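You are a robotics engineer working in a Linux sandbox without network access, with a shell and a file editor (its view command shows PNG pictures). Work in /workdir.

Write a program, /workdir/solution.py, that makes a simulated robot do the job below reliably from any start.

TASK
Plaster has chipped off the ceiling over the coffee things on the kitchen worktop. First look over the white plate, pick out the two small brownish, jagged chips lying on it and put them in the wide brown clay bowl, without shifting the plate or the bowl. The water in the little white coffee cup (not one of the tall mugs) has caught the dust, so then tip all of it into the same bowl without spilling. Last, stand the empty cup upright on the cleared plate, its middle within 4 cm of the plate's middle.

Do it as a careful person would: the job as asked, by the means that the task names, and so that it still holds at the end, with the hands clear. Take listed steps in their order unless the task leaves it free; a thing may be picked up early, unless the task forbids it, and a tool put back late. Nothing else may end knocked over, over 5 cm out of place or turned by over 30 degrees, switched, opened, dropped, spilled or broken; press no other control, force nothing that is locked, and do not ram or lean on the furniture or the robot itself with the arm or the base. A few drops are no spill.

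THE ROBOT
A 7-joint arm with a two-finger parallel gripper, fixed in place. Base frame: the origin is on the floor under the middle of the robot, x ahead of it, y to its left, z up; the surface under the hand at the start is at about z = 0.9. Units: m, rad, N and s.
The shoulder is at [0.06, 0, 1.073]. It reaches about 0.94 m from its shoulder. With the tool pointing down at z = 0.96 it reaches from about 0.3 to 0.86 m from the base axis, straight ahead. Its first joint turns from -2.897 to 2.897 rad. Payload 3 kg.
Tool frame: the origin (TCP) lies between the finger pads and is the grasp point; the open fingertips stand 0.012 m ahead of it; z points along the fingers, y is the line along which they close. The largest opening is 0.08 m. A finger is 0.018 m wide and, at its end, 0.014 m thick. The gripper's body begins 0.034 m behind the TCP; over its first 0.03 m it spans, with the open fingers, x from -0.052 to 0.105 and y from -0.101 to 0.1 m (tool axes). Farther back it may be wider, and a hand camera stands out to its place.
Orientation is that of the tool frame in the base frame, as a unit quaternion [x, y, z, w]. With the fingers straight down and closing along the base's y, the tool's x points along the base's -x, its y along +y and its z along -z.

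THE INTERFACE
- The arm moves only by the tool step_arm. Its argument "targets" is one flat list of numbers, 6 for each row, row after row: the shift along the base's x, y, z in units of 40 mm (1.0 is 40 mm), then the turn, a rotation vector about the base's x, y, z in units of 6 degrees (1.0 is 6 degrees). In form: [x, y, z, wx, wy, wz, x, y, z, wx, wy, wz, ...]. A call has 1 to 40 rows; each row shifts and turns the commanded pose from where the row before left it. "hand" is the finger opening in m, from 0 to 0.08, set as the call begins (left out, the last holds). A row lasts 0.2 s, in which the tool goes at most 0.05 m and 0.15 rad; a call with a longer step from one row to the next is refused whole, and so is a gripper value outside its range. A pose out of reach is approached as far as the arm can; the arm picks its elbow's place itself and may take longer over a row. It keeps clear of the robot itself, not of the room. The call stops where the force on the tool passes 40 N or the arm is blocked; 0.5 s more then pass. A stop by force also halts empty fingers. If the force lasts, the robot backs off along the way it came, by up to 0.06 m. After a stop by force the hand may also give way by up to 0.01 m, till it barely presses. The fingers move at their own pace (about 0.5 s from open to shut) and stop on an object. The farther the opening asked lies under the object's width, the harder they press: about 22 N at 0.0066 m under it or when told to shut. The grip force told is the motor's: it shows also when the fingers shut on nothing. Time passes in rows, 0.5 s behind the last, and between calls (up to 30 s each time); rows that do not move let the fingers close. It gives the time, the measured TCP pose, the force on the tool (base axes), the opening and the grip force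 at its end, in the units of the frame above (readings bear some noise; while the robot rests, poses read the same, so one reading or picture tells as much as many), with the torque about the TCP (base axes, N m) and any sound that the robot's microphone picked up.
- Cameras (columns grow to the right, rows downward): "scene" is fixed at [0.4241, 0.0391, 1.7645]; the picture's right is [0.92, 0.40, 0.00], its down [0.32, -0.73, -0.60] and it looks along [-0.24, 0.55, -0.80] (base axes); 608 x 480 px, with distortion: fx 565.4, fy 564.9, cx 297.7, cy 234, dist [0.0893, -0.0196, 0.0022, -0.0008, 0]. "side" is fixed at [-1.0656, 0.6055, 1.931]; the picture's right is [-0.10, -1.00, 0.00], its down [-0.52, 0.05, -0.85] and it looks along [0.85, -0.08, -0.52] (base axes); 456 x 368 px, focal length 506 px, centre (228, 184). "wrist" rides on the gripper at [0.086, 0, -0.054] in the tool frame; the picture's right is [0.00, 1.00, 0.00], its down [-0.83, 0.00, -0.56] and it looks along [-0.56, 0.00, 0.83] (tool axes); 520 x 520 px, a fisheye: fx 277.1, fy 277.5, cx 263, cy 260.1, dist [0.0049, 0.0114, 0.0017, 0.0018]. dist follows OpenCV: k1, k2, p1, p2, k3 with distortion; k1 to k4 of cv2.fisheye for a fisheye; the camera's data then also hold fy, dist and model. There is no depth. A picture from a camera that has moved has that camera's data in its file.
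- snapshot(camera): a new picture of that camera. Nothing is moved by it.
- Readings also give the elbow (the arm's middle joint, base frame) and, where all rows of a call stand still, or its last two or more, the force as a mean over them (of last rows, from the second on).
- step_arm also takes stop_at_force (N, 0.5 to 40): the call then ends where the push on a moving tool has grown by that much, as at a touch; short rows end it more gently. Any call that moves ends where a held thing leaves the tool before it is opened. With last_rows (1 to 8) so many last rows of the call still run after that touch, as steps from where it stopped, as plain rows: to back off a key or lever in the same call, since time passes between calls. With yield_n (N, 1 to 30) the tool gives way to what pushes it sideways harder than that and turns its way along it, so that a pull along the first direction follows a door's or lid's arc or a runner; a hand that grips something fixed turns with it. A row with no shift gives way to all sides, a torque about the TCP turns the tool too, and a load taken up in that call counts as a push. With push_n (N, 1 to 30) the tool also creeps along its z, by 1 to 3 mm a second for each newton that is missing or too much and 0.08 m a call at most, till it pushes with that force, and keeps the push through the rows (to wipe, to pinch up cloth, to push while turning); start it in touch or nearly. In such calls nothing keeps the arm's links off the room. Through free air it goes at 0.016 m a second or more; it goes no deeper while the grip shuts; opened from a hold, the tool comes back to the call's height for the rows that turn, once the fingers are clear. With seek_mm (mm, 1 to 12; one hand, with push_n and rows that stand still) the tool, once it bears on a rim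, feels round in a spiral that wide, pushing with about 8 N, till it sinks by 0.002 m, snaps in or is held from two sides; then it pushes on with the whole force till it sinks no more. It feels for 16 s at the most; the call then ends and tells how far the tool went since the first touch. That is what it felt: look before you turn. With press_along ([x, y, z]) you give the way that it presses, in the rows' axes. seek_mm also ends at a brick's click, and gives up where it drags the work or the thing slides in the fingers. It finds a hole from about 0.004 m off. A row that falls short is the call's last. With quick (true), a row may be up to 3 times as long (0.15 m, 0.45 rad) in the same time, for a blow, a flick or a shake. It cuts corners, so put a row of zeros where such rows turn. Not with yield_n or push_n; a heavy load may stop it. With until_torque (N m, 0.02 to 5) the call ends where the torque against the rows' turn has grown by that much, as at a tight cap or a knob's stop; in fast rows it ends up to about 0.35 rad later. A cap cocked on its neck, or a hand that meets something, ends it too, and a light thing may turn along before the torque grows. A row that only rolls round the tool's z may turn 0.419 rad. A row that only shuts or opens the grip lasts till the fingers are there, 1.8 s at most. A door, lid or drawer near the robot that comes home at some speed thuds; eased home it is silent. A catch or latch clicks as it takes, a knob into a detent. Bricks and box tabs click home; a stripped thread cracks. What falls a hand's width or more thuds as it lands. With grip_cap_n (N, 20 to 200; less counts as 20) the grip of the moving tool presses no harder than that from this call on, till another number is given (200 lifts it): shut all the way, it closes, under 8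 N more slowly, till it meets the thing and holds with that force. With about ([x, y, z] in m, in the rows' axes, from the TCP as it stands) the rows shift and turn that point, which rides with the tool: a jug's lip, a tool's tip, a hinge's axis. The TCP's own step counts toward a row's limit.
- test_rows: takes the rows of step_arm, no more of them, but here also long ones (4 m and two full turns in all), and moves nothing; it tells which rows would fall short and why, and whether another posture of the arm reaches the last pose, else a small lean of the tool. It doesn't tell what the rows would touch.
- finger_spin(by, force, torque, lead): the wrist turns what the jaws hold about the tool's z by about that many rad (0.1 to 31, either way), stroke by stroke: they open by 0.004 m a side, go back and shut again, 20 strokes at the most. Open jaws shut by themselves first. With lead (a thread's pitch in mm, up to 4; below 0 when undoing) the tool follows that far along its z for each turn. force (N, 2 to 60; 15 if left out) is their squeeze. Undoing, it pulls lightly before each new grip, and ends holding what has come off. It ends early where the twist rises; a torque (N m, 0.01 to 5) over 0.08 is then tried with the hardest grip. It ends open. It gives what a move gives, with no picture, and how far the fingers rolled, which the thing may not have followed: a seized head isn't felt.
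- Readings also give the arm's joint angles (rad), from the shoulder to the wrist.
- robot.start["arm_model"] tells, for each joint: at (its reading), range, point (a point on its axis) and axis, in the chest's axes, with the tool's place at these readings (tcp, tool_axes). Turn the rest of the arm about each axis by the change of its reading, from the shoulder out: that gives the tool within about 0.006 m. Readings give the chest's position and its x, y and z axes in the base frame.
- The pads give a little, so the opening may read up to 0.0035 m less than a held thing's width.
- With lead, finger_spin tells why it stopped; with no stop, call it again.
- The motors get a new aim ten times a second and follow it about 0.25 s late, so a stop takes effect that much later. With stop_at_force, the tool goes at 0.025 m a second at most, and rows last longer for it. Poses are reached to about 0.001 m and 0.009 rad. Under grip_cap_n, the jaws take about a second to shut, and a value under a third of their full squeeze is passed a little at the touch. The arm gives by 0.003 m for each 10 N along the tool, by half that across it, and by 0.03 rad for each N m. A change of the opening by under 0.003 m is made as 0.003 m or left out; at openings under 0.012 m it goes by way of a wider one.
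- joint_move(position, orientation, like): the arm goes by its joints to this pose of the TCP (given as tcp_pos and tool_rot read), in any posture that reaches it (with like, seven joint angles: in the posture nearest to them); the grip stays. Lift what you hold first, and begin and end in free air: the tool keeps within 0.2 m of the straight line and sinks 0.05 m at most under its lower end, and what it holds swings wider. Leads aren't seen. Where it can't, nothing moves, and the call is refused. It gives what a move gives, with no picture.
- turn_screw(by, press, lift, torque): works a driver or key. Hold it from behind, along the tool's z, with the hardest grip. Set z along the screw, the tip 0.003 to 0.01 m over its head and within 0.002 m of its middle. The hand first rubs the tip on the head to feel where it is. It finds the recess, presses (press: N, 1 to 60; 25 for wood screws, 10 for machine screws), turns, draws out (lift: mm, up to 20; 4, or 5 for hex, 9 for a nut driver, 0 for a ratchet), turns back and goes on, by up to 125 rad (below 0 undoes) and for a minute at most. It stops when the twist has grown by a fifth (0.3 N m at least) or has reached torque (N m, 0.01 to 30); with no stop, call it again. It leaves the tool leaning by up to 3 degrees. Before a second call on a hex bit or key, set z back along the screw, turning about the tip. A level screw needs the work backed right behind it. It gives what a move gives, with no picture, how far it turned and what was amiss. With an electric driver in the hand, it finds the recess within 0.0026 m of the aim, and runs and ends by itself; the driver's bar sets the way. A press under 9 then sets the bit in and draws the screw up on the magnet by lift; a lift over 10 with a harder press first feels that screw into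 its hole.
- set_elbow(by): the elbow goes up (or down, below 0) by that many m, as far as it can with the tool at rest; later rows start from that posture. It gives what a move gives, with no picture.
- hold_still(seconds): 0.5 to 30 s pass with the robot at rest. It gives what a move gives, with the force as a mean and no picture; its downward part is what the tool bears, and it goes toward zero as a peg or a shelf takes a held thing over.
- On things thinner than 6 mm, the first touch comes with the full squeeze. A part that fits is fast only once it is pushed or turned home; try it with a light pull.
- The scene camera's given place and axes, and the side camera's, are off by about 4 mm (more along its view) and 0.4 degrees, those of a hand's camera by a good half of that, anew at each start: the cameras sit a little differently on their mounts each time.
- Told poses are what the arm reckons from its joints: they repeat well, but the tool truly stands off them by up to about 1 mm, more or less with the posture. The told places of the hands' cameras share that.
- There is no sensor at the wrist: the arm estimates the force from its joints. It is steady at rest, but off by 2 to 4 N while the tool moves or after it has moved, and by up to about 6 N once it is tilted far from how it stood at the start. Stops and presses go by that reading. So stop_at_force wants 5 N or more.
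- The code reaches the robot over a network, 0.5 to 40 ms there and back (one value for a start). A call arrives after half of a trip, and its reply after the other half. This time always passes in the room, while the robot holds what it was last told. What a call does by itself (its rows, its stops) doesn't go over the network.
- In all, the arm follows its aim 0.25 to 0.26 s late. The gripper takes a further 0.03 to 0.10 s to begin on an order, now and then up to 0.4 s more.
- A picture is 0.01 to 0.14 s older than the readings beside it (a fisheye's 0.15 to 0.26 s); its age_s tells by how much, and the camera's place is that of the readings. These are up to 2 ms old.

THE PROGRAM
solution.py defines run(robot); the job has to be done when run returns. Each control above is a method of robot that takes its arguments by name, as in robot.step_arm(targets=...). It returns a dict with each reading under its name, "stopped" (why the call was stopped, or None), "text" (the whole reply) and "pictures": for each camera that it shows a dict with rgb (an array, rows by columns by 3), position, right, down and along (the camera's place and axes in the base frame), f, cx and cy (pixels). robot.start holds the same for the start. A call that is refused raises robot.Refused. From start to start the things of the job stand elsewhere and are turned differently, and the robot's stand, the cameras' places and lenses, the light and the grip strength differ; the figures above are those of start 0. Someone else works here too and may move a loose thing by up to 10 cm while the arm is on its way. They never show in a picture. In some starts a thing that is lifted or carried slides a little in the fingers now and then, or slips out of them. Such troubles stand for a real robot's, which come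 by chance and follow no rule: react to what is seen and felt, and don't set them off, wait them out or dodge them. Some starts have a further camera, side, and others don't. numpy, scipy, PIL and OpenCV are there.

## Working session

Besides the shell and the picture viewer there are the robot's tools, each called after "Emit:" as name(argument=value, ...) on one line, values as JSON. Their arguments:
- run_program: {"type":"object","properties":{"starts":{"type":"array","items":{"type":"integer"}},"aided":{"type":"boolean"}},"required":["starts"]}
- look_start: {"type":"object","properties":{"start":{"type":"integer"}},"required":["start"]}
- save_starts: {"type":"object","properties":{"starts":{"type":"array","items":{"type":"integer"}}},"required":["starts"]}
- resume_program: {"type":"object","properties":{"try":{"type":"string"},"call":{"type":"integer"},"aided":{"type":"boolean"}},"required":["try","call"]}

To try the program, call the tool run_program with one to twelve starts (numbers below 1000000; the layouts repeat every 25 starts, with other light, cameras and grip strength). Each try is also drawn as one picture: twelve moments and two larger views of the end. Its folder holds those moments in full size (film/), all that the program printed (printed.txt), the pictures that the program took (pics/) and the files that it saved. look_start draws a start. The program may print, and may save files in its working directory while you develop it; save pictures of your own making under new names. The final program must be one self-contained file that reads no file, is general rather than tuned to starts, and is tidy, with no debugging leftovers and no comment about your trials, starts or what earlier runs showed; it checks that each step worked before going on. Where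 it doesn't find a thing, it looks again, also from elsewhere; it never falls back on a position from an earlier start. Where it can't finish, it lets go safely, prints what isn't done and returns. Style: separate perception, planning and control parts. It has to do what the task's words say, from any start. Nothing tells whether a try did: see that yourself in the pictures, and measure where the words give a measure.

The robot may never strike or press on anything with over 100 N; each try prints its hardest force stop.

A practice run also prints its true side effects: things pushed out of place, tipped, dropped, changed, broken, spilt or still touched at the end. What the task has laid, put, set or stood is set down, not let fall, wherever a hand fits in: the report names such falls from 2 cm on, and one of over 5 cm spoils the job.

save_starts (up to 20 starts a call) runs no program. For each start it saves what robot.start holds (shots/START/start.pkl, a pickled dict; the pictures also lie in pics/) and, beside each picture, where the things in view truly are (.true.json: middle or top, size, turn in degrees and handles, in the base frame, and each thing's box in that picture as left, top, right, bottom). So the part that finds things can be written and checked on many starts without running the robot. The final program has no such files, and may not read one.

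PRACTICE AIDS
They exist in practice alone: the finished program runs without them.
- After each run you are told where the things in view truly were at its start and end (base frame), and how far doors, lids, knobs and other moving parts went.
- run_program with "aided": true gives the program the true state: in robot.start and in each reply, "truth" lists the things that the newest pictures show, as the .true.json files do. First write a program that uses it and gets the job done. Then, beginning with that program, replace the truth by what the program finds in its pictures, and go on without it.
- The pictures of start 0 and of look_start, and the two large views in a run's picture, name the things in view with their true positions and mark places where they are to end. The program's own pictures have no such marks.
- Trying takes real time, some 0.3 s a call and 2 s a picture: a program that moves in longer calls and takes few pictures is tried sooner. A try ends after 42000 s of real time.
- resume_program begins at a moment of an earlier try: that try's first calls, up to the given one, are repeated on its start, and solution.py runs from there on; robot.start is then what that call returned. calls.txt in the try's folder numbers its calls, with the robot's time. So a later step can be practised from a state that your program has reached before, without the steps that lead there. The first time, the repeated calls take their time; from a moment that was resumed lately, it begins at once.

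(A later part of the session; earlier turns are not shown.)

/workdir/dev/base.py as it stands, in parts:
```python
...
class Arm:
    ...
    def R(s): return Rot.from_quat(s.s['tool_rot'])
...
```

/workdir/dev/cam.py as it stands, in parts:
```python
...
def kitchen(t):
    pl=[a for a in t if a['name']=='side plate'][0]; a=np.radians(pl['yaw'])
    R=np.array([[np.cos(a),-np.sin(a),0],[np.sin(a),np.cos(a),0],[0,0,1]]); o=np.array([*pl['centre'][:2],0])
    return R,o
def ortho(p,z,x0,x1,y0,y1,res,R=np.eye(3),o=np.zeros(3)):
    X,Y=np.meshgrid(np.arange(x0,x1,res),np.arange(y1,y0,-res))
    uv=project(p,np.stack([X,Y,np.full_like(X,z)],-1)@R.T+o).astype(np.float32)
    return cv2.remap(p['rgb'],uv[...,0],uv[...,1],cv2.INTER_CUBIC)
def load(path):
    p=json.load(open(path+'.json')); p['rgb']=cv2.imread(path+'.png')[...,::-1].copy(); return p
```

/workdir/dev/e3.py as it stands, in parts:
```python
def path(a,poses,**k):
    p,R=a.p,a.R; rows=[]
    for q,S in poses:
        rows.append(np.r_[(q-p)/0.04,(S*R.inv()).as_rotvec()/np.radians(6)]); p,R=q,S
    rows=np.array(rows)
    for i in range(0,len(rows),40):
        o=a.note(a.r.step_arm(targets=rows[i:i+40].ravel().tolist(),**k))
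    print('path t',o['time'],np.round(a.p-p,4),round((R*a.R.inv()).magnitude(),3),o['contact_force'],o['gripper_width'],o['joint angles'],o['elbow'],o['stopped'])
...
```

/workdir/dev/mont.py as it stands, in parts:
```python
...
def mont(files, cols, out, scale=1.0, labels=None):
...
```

View /workdir/v/a.png

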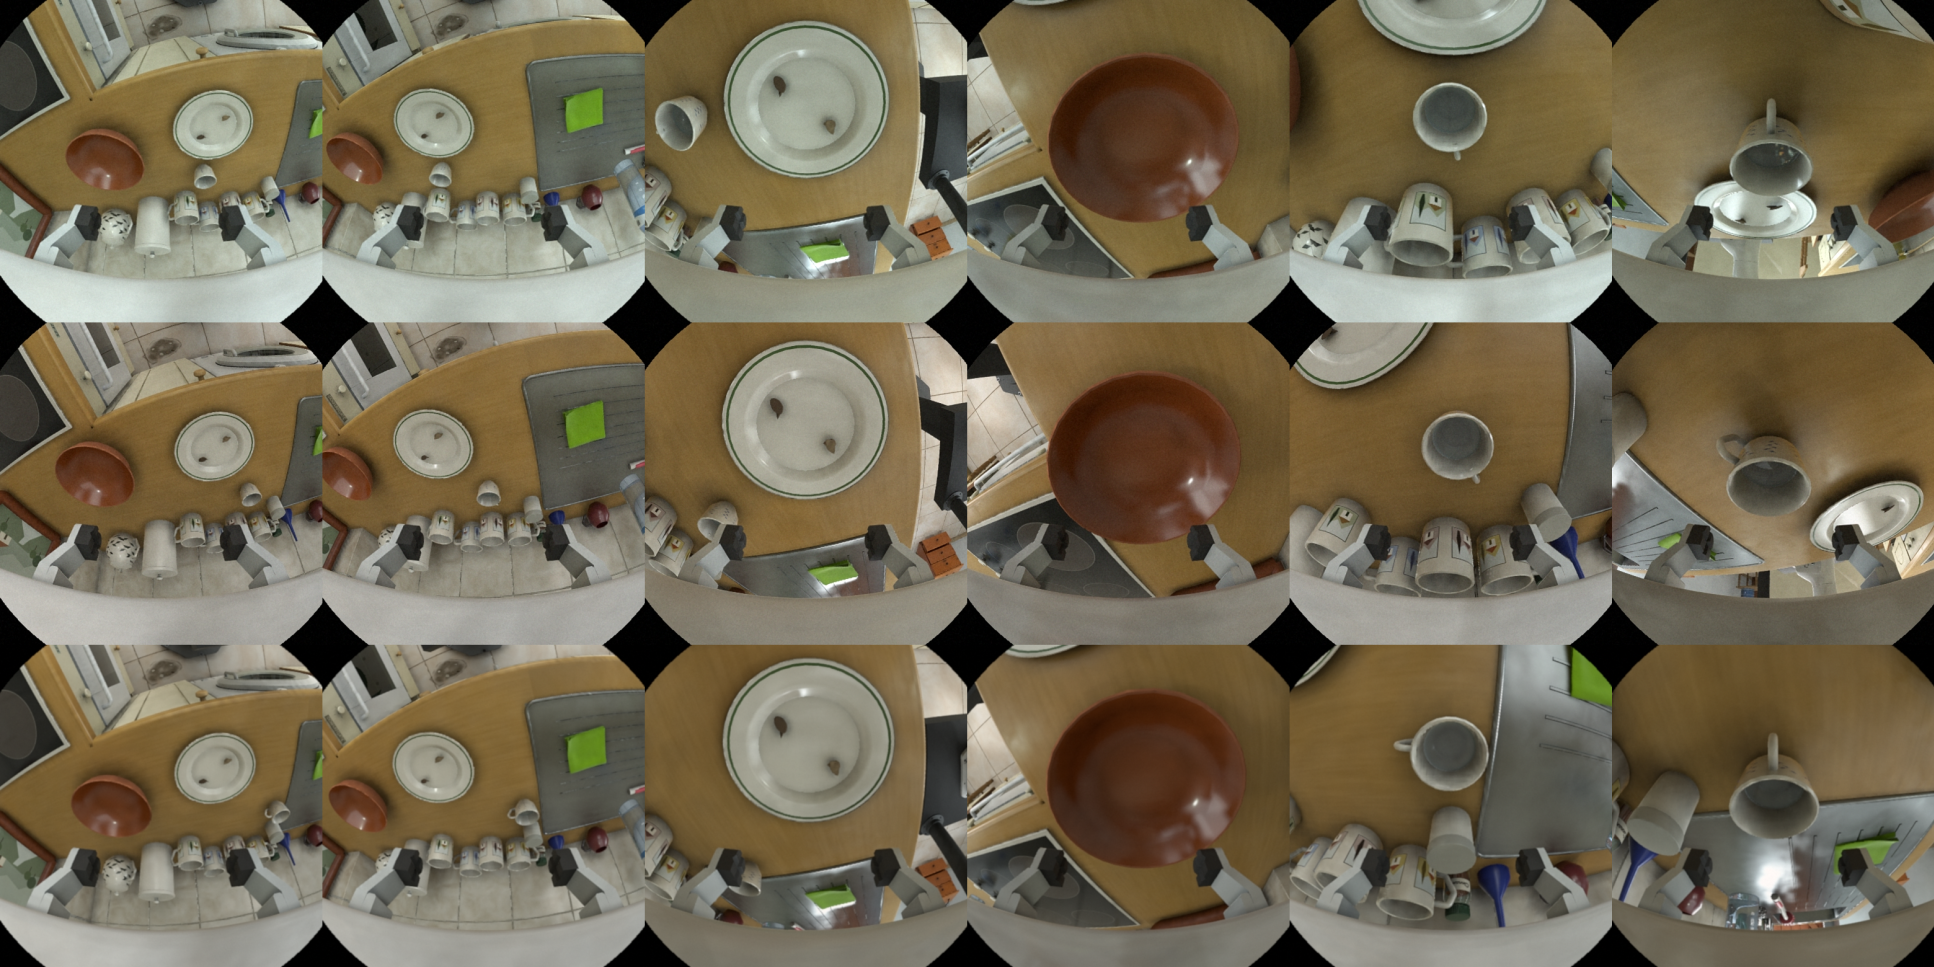

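```bash
cd /workdir; ls; ls dev runs; cat dev/cam.py; cat dev/mont.py; cat dev/base.py; cat dev/kin.py; cat dev/e4.py
```

```text
dev
pics
runs
shots
solution.py
start0
v
dev:
base.py
cam.py
e1.py
e2.py
e3.py
e4.py
kin.py
mont.py
summ.py

runs:
003_start0
004_start0
005_start16
006_start16
007_start100
007_start102
007_start103
007_start107
007_start108
007_start109
007_start111
007_start115
007_start118
007_start121
007_start122
007_start124
import numpy as np, cv2, pickle, json
def axes(p): return np.array([p['right'],p['down'],p['along']],float)
def project(p,P):
    P=np.asarray(P,float); c=(P-np.asarray(p['position']))@axes(p).T
    x,y,z=c[...,0],c[...,1],c[...,2]; d=p.get('dist'); fy=p.get('fy',p['f'])
    if p.get('model')=='fisheye':
        r=np.hypot(x,y)+1e-12; t=np.arctan2(r,z); t2=t*t
        s=t*(1+t2*(d[0]+t2*(d[1]+t2*(d[2]+t2*d[3]))))/r; u,v=x*s,y*s
    else:
        u,v=x/z,y/z
        if d is not None:
            r2=u*u+v*v; k=1+r2*(d[0]+r2*(d[1]+r2*d[4]))
            u,v=u*k+2*d[2]*u*v+d[3]*(r2+2*u*u), v*k+d[2]*(r2+2*v*v)+2*d[3]*u*v
    return np.stack([p['f']*u+p['cx'],fy*v+p['cy']],-1)
def ray(p,uv):
    K=np.array([[p['f'],0,p['cx']],[0,p.get('fy',p['f']),p['cy']],[0,0,1]]); uv=np.asarray(uv,float).reshape(-1,1,2)
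    if p.get('model')=='fisheye': n=cv2.fisheye.undistortPoints(uv,K,np.array(p['dist'],float))
    else: n=cv2.undistortPoints(uv,K,np.array(p.get('dist',[0,0,0,0,0]),float))
    d=np.c_[n.reshape(-1,2),np.ones(len(n))]@axes(p); return d/np.linalg.norm(d,axis=1,keepdims=True)
def start(i):
    s=pickle.load(open(f'/workdir/shots/{i}/start.pkl','rb'))
    t=json.load(open(f'/workdir/shots/{i}/pics/000_scene.true.json'))['things']
    return s,t
def kitchen(t):
    pl=[a for a in t if a['name']=='side plate'][0]; a=np.radians(pl['yaw'])
    R=np.array([[np.cos(a),-np.sin(a),0],[np.sin(a),np.cos(a),0],[0,0,1]]); o=np.array([*pl['centre'][:2],0])
    return R,o
def ortho(p,z,x0,x1,y0,y1,res,R=np.eye(3),o=np.zeros(3)):
    X,Y=np.meshgrid(np.arange(x0,x1,res),np.arange(y1,y0,-res))
    uv=project(p,np.stack([X,Y,np.full_like(X,z)],-1)@R.T+o).astype(np.float32)
    return cv2.remap(p['rgb'],uv[...,0],uv[...,1],cv2.INTER_CUBIC)
def load(path):
    p=json.load(open(path+'.json')); p['rgb']=cv2.imread(path+'.png')[...,::-1].copy(); return p
import cv2, sys, numpy as np
def mont(files, cols, out, scale=1.0, labels=None):
    ims=[cv2.imread(f) if isinstance(f,str) else f for f in files]
    h=max(i.shape[0] for i in ims); w=max(i.shape[1] for i in ims)
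    rows=(len(ims)+cols-1)//cols
    M=np.zeros((rows*h,cols*w,3),np.uint8)
    for k,i in enumerate(ims):
        i=i.copy()
        if labels: cv2.putText(i,str(labels[k]),(5,22),0,0.7,(0,0,255),2)
        M[k//cols*h:k//cols*h+i.shape[0],k%cols*w:k%cols*w+i.shape[1]]=i
    if scale!=1: M=cv2.resize(M,None,fx=scale,fy=scale,interpolation=cv2.INTER_AREA if scale<1 else cv2.INTER_CUBIC)
    cv2.imwrite(out,M)
import numpy as np, time
from scipy.spatial.transform import Rotation as Rot
def down(yaw, lean=0.0):
    c,s=np.cos(yaw),np.sin(yaw)
    R=Rot.from_matrix(np.array([[c,s,0],[s,-c,0],[0,0,-1]]))
    return R*Rot.from_rotvec([0,-lean,0])
class Arm:
    def __init__(s,robot): s.r=robot; s.s=robot.start; s.truth={}; s.note(robot.start)
    def note(s,o):
        s.s=o
        for t in o.get('truth',[]) or []:
            s.truth.setdefault(t['name'],[])
        if o.get('truth'):
            for n in set(t['name'] for t in o['truth']): s.truth[n]=[t for t in o['truth'] if t['name']==n]
        return o
    @property
    def p(s): return np.array(s.s['tcp_pos'])
    @property
    def R(s): return Rot.from_quat(s.s['tool_rot'])
    @property
    def yaw(s):
        y=s.R.apply([0,1,0]); return np.arctan2(y[0],-y[1])
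    def rows(s,p=None,R=None,v=0.04,w=0.12,rv=None):
        d=np.zeros(3) if p is None else np.array(p)-s.p
        if rv is None: rv=np.zeros(3) if R is None else (R*s.R.inv()).as_rotvec()
        n=int(max(1,np.ceil(np.linalg.norm(d)/v),np.ceil(np.linalg.norm(rv)/w)))
        return np.tile(np.r_[d/n/0.04,np.array(rv)/n/np.radians(6)],(n,1))
    def go(s,p=None,R=None,v=0.04,w=0.12,rv=None,tag='',**k):
        rows=s.rows(p,R,v,w,rv)
        for i in range(0,len(rows),40):
            t=time.time()
            o=s.note(s.r.step_arm(targets=rows[i:i+40].ravel().tolist(),**k))
            print(tag,'t',o['time'],'p',o['tcp_pos'],'err',None if p is None else np.round(s.p-p,4),'rerr',None if R is None else round((R*s.R.inv()).magnitude(),4),'F',o['contact_force'],'w',o['gripper_width'],o['gripper_force'],'q',o['joint angles'],str(o['stopped'])[:40])
            if o['stopped']: break
        return o
    def hand(s,w,n=4,**k):
        o=s.note(s.r.step_arm(targets=[0]*6*n,hand=w,**k)); print('hand',o['gripper_width'],o['gripper_force'],o['contact_force'],o['tcp_pos']); return o
    def turn_to(s,p,yaw,lean=0,**k):
        az=lambda p:np.arctan2(p[1],p[0]-0.06)
        d=(yaw-s.yaw+np.pi)%(2*np.pi)-np.pi
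        j=s.s['joint angles'][6]+az(p)-az(s.p)
        d=min((d,d-2*np.pi,d+2*np.pi),key=lambda d:abs(j-d+0.785))
        s.go(p,rv=np.array([0,0,d]),**k)
        return s.go(p,down(yaw,lean),**k)
    def snap(s,c):
        o=s.r.snapshot(camera=c); 
        if o.get('truth'):
            for n in set(t['name'] for t in o['truth']): s.truth[n]=[t for t in o['truth'] if t['name']==n]
        return o
import numpy as np
from scipy.spatial.transform import Rotation as Rot
class Kin:
    def __init__(s,st):
        m=st['arm_model']; s.q0=np.array(m['at']); s.lim=np.array(m['range']); c=np.array(st['chest position'])
        s.pt=np.array(m['point'])+c; s.ax=np.array(m['axis']); s.ax/=np.linalg.norm(s.ax,axis=1,keepdims=True)
        s.tcp=np.array(m['tcp'])+c; s.R0=Rot.from_matrix(np.array(m['tool_axes']).T).as_matrix()
    def fk(s,q):
        R=np.eye(3);t=np.zeros(3);P=[];A=[]
        Rs=Rot.from_rotvec(s.ax*(q-s.q0)[:,None]).as_matrix()
        for i in range(7):
            P.append(R@s.pt[i]+t);A.append(R@s.ax[i])
            t=t+R@(s.pt[i]-Rs[i]@s.pt[i]);R=R@Rs[i]
        return R@s.tcp+t,R@s.R0,np.array(P),np.array(A)
    def ik(s,q,p,R,n=12,k=0.0):
        q=q.copy()
        for _ in range(n):
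            x,Rx,P,A=s.fk(q); J=np.vstack([np.cross(A,x-P).T,A.T*0.3])
            e=np.r_[p-x,Rot.from_matrix(R@Rx.T).as_rotvec()*0.3]
            Ji=J.T@np.linalg.inv(J@J.T+1e-4*np.eye(6))
            u=(q-s.lim.mean(1))/(np.ptp(s.lim,axis=1)/2)
            q=np.clip(q+np.clip(Ji@e-(np.eye(7)-Ji@J)@(k*u**5),-.3,.3),s.lim[:,0],s.lim[:,1])
        return q,np.linalg.norm(e)
import json
def run(robot):
    a=Arm(robot); T=a.truth
    log=[]
    def snap(c,tag):
        a.snap(c); log.append(dict(tag=tag,cam=c,width=a.s['gripper_width'],truth={k:a.truth[k] for k in ('side plate','clay bowl','coffee cup','plaster flake') if k in a.truth}))
    pl=np.array(T['side plate'][0]['centre'])
    rad=np.arctan2(pl[1],pl[0]-0.06); u=np.array([np.cos(rad),np.sin(rad),0]); l=np.array([-u[1],u[0],0])
    at=lambda p,z:np.r_[p[:2],z]
    for k,s in enumerate((-0.12,0,0.12)):
        p=at(pl-0.12*u+s*l,1.19)
        (a.turn_to(p,rad+np.pi,np.radians(12),hand=0.08) if k==0 else a.go(p,down(rad+np.pi,np.radians(12)))); snap('wrist','survey%d'%k)
    snap('scene','scene')
    pl=np.array(T['side plate'][0]['centre'])
    for k,rel in enumerate((270,90)):
        y=rad+np.radians(rel); x=np.array([np.cos(y),np.sin(y),0])
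        a.turn_to(at(pl-0.03*x,1.04),y); snap('wrist','plate%d'%k)
    bo=np.array(T['clay bowl'][0]['centre']); r=np.arctan2(bo[1],bo[0]-0.06); y=r+np.radians(110); x=np.array([np.cos(y),np.sin(y),0])
    a.turn_to(at(bo+0.0*x-0.02*np.array([np.cos(r),np.sin(r),0]),1.04),y); snap('wrist','bowl')
    cup=T['coffee cup'][0]; h=np.radians(cup['yaw']); c=np.array(cup['centre'])-0.011*np.array([np.cos(h),np.sin(h),0])
    r=np.arctan2(c[1],c[0]-0.06); y=r+np.pi; x=np.array([np.cos(y),np.sin(y),0])
    a.turn_to(at(pl,1.04),y)
    a.go(at(c-0.04*x,1.03),down(y)); snap('wrist','cup0')
    y=h if 75<np.degrees(h-r)%360 or np.degrees(h-r)%360<15 else h+np.radians(45)*np.sign(np.degrees(h-r)%360-45)
    a.turn_to(at(c,1.03),y,np.radians(10)); snap('wrist','cup1')
    cup=T['coffee cup'][0]; h=np.radians(cup['yaw']); c=np.array(cup['centre'])-0.011*np.array([np.cos(h),np.sin(h),0])
    a.go(at(c,0.995),down(y,np.radians(10))); snap('wrist','cup2')
    json.dump(log,open('log.json','w'))
```

```bash
cd /workdir; nproc; free -g; python3 -c "import cv2, scipy, numpy; print(cv2.__version__, scipy.__version__, numpy.__version__)"; ls runs/007_start100 runs/007_start100/pics; cat shots/0/pics/*scene.true.json | head -c 2500
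```

```text
2
               total        used        free      shared  buff/cache   available
Mem:               3           0           3           0           0           3
Swap:              0           0           0
4.12.0 1.16.1 2.3.5
runs/007_start100:
calls.txt
film
film.png
log.json
pics
printed.txt
solution.py

runs/007_start100/pics:
000_scene.json
000_scene.png
000_side.json
000_side.png
000_wrist.json
000_wrist.png
003_wrist.json
003_wrist.png
005_wrist.json
005_wrist.png
008_wrist.json
008_wrist.png
009_scene.json
009_scene.png
012_wrist.json
012_wrist.png
016_wrist.json
016_wrist.png
019_wrist.json
019_wrist.png
024_wrist.json
024_wrist.png
028_wrist.json
028_wrist.png
030_wrist.json
030_wrist.png
{"time_s": 0.0, "things": [{"name": "plaster flake", "centre": [0.179, 0.511, 0.91], "size": [0.031, 0.018, 0.007], "yaw": 0.0, "tilt": 14, "foot_top_z": [0.903, 0.918], "box": [268, 283, 281, 289]}, {"name": "clay bowl", "centre": [0.481, 0.532, 0.931], "size": [0.2, 0.19, 0.061], "yaw": 97.0, "tilt": 0, "foot_top_z": [0.9, 0.961], "box": [389, 270, 520, 387]}, {"name": "plaster flake", "centre": [0.24, 0.55, 0.91], "size": [0.031, 0.016, 0.007], "yaw": 1.0, "tilt": 15, "foot_top_z": [0.902, 0.917], "box": [311, 275, 322, 283]}, {"name": "coffee cup", "centre": [0.254, 0.681, 0.926], "size": [0.081, 0.059, 0.052], "yaw": 84.0, "tilt": 0, "foot_top_z": [0.9, 0.952], "box": [330, 203, 364, 241]}, {"name": "side plate", "centre": [0.21, 0.53, 0.908], "size": [0.19, 0.19, 0.017], "yaw": 0.0, "tilt": 0, "foot_top_z": [0.9, 0.917], "box": [240, 236, 349, 329]}, {"name": "cleaning cloth", "centre": [-0.14, 0.579, 0.905], "corners": [[-0.097, 0.636, 0.905], [-0.196, 0.623, 0.907], [-0.184, 0.525, 0.903], [-0.085, 0.538, 0.903]], "top_z": 0.921, "own_corners": [[-0.184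, 0.525, 0.903], [-0.179, 0.523, 0.905], [-0.177, 0.524, 0.906], [-0.182, 0.527, 0.909]], "lies_open": 0.27, "box": [105, 179, 174, 228]}]}
```

```bash
cd /workdir; python3 - <<'E'
import sys; sys.path.insert(0,'dev')
from mont import *
mont([f'shots/{i}/pics/000_scene.png' for i in (0,2,3,5,8,9,11,15,18,21,22,24)],4,'v/a.png',0.75,labels=(0,2,3,5,8,9,11,15,18,21,22,24))
d='runs/007_start108/pics/'
mont([d+f for f in ('003_wrist.png','005_wrist.png','008_wrist.png','012_wrist.png','016_wrist.png','019_wrist.png','024_wrist.png','028_wrist.png','030_wrist.png')],3,'v/b.png',0.9)
E
ls runs/007_start108/pics | tr '\n' ' '
```

```text
000_scene.json 000_scene.png 000_side.json 000_side.png 000_wrist.json 000_wrist.png 003_wrist.json 003_wrist.png 006_wrist.json 006_wrist.png 008_wrist.json 008_wrist.png 009_scene.json 009_scene.png 012_wrist.json 012_wrist.png 016_wrist.json 016_wrist.png 019_wrist.json 019_wrist.png 024_wrist.json 024_wrist.png 028_wrist.json 028_wrist.png 030_wrist.json 030_wrist.png [ WARN:0@0.255] global loadsave.cpp:275 findDecoder imread_('runs/007_start108/pics/005_wrist.png'): can't open/read file: check file path/integrity
Traceback (most recent call last):
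  File "<stdin>", line 5, in <module>
  File "/workdir/dev/mont.py", line 4, in mont
    h=max(i.shape[0] for i in ims); w=max(i.shape[1] for i in ims)
  File "/workdir/dev/mont.py", line 4, in <genexpr>
    h=max(i.shape[0] for i in ims); w=max(i.shape[1] for i in ims)
          ^^^^^^^
AttributeError: 'NoneType' object has no attribute 'shape'
```

View /workdir/v/a.png

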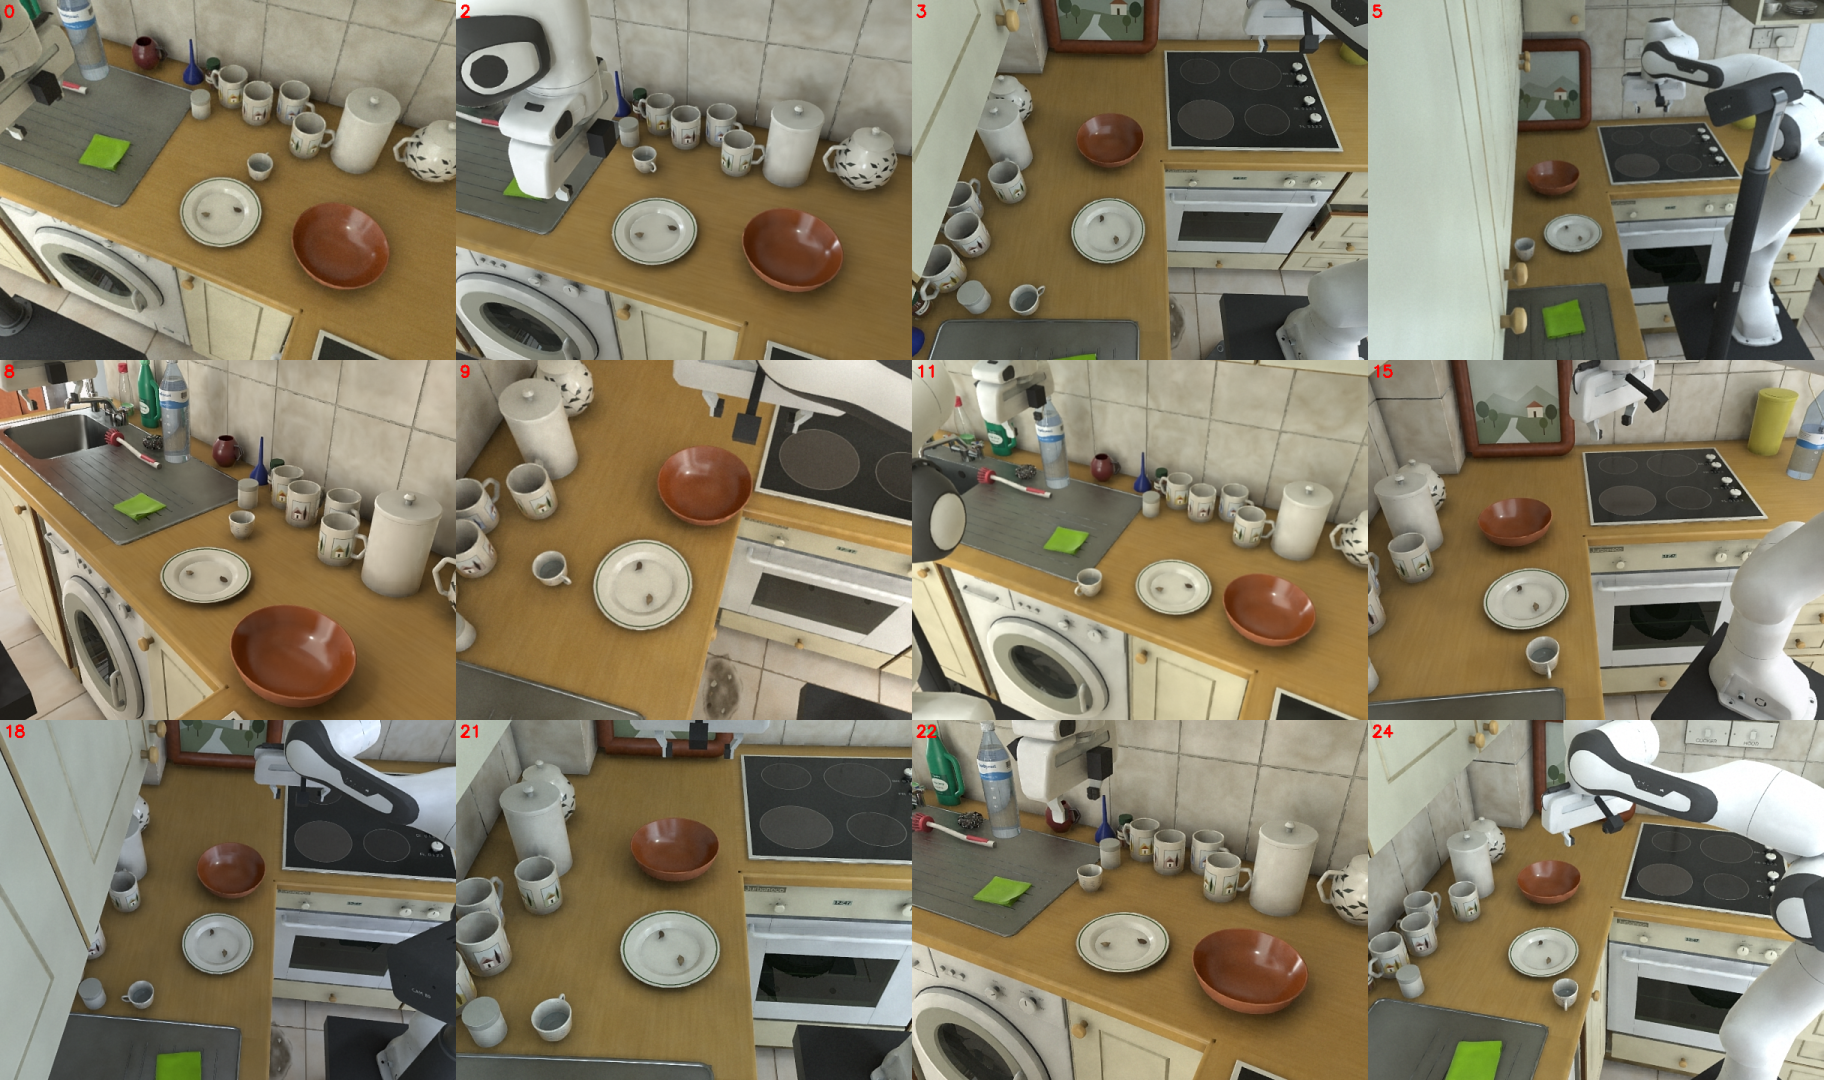

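```bash
cd /workdir; cat > dev/data.py <<'E'
import json, glob, os, numpy as np
from cam import *
RUNS=sorted(glob.glob('/workdir/runs/007_start*'))
def run(d):
    log=json.load(open(d+'/log.json')); fs=sorted(f[:-5] for f in glob.glob(d+'/pics/*.json') if not os.path.basename(f).startswith('000') and 'true' not in f)
    assert len(fs)==len(log)
    out={}
    for f,l in zip(fs,log):
        p=load(f); p['truth']=l['truth']; p['width']=l['width']; out[l['tag']]=p
    for f in glob.glob(d+'/pics/000_*.png'): out['start_'+os.path.basename(f)[4:-4]]=load(f[:-4])
    return out
def cupbody(c):
    h=np.radians(c['yaw']); return np.array(c['centre'][:2])-0.011*np.array([np.cos(h),np.sin(h)])
E
python3 - <<'E'
import sys; sys.path.insert(0,'dev')
from mont import *; from data import *
r=run(RUNS[4]); ks=[k for k in r if k not in('scene',) and not k.startswith('start')]
mont([r[k]['rgb'][...,::-1] for k in ks],3,'v/b.png',1,labels=ks)
E
```

```text
(no output)
```

View /workdir/v/b.png

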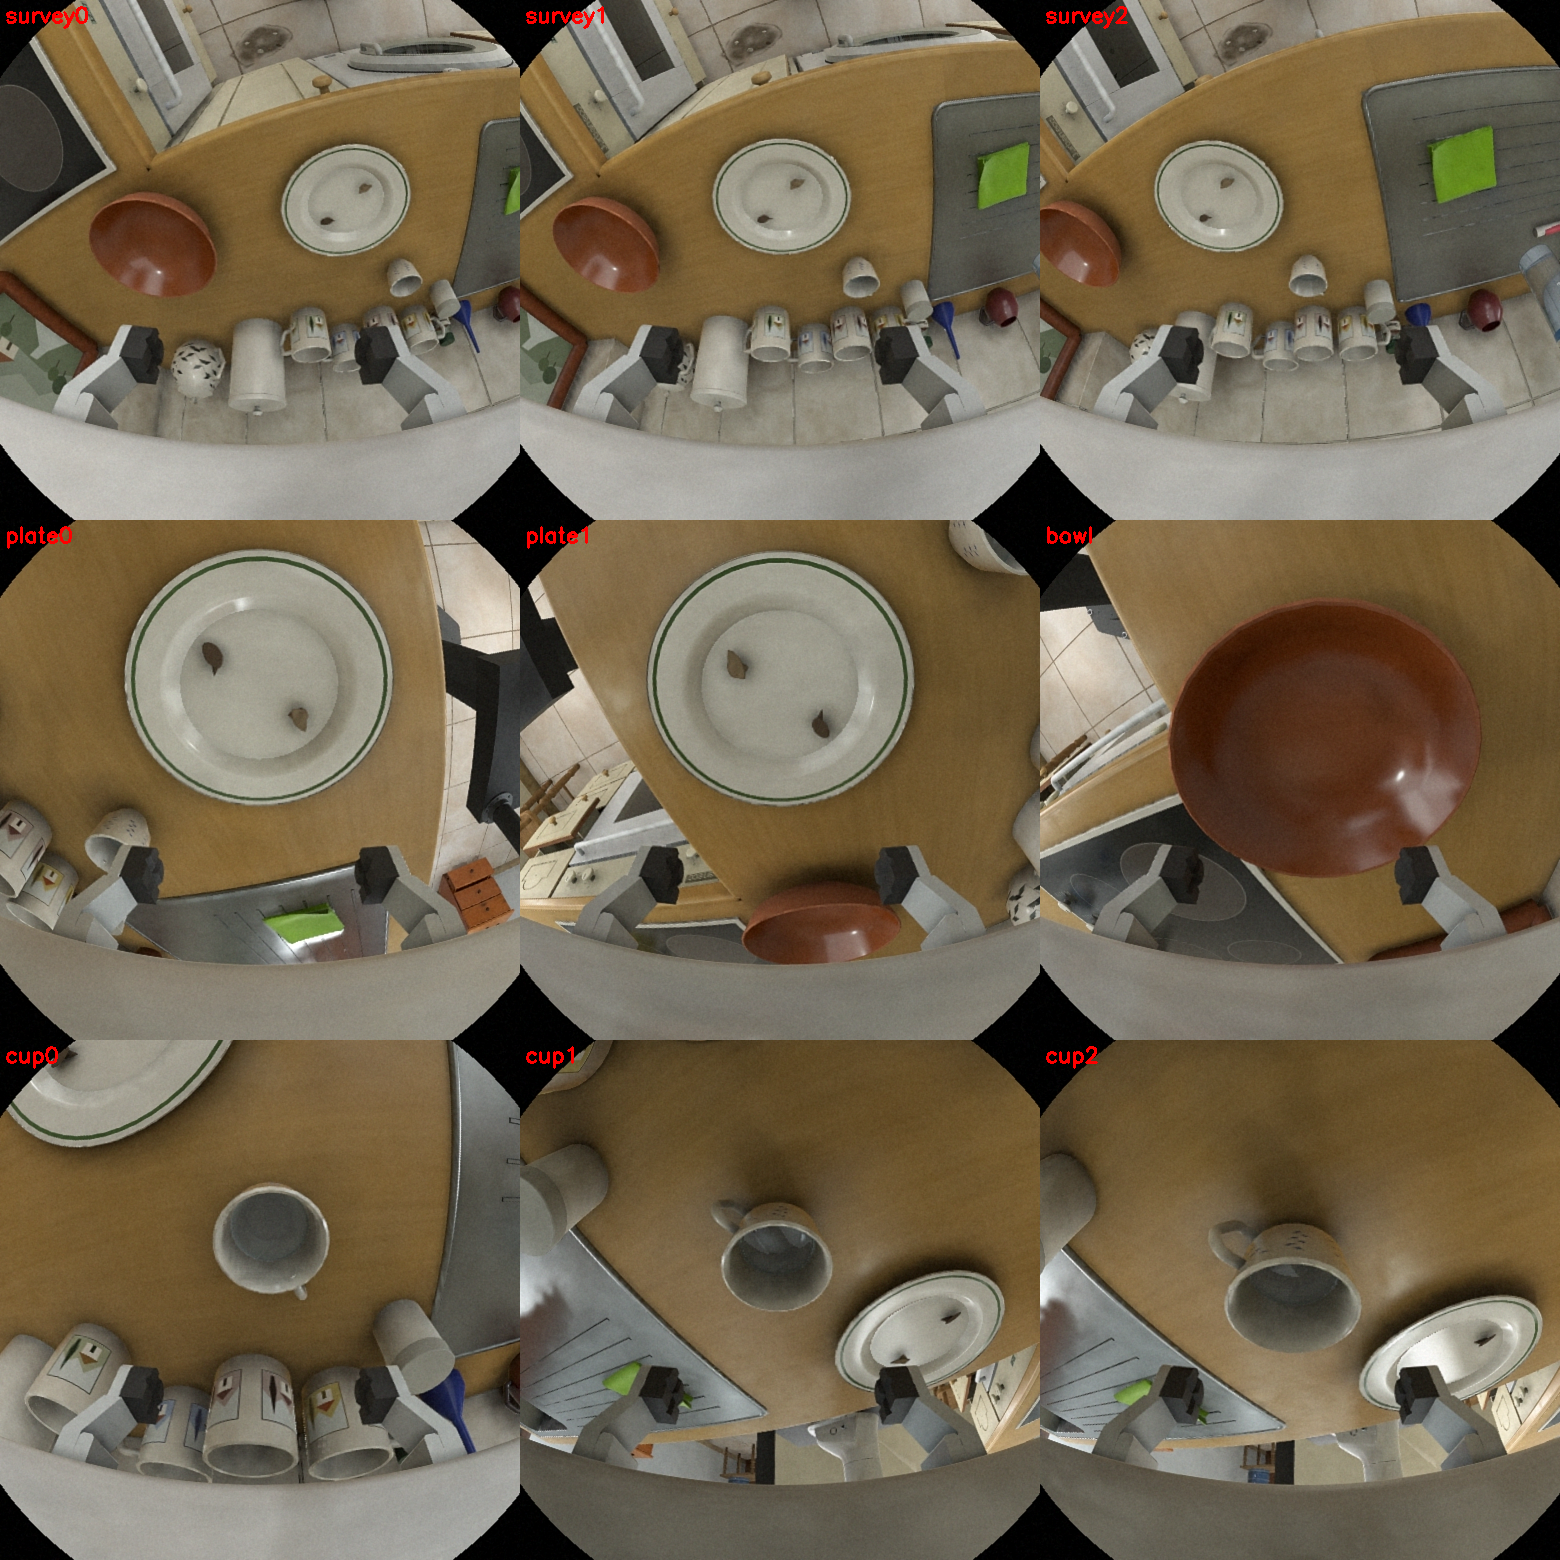

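```bash
cd /workdir; python3 - <<'E'
import sys; sys.path.insert(0,'dev')
from mont import *; from data import *
ims=[]
for d in RUNS:
    r=run(d); T=r['survey0']['truth']; c=cupbody(T['coffee cup'][0]); R,o=kitchen(T['side plate'])
    pot=(R@np.array([-0.185,0.285,0])+o)[:2]
    for q in (c,pot):
        for k in ('start_scene','survey0','survey1','survey2','cup0'):
            ims.append(ortho(r[k],0.952,q[0]-.07,q[0]+.0699,q[1]-.0699,q[1]+.07,0.001)[...,::-1])
mont(ims,10,'v/a.png',1.1)
E
```

```text
(no output)
```

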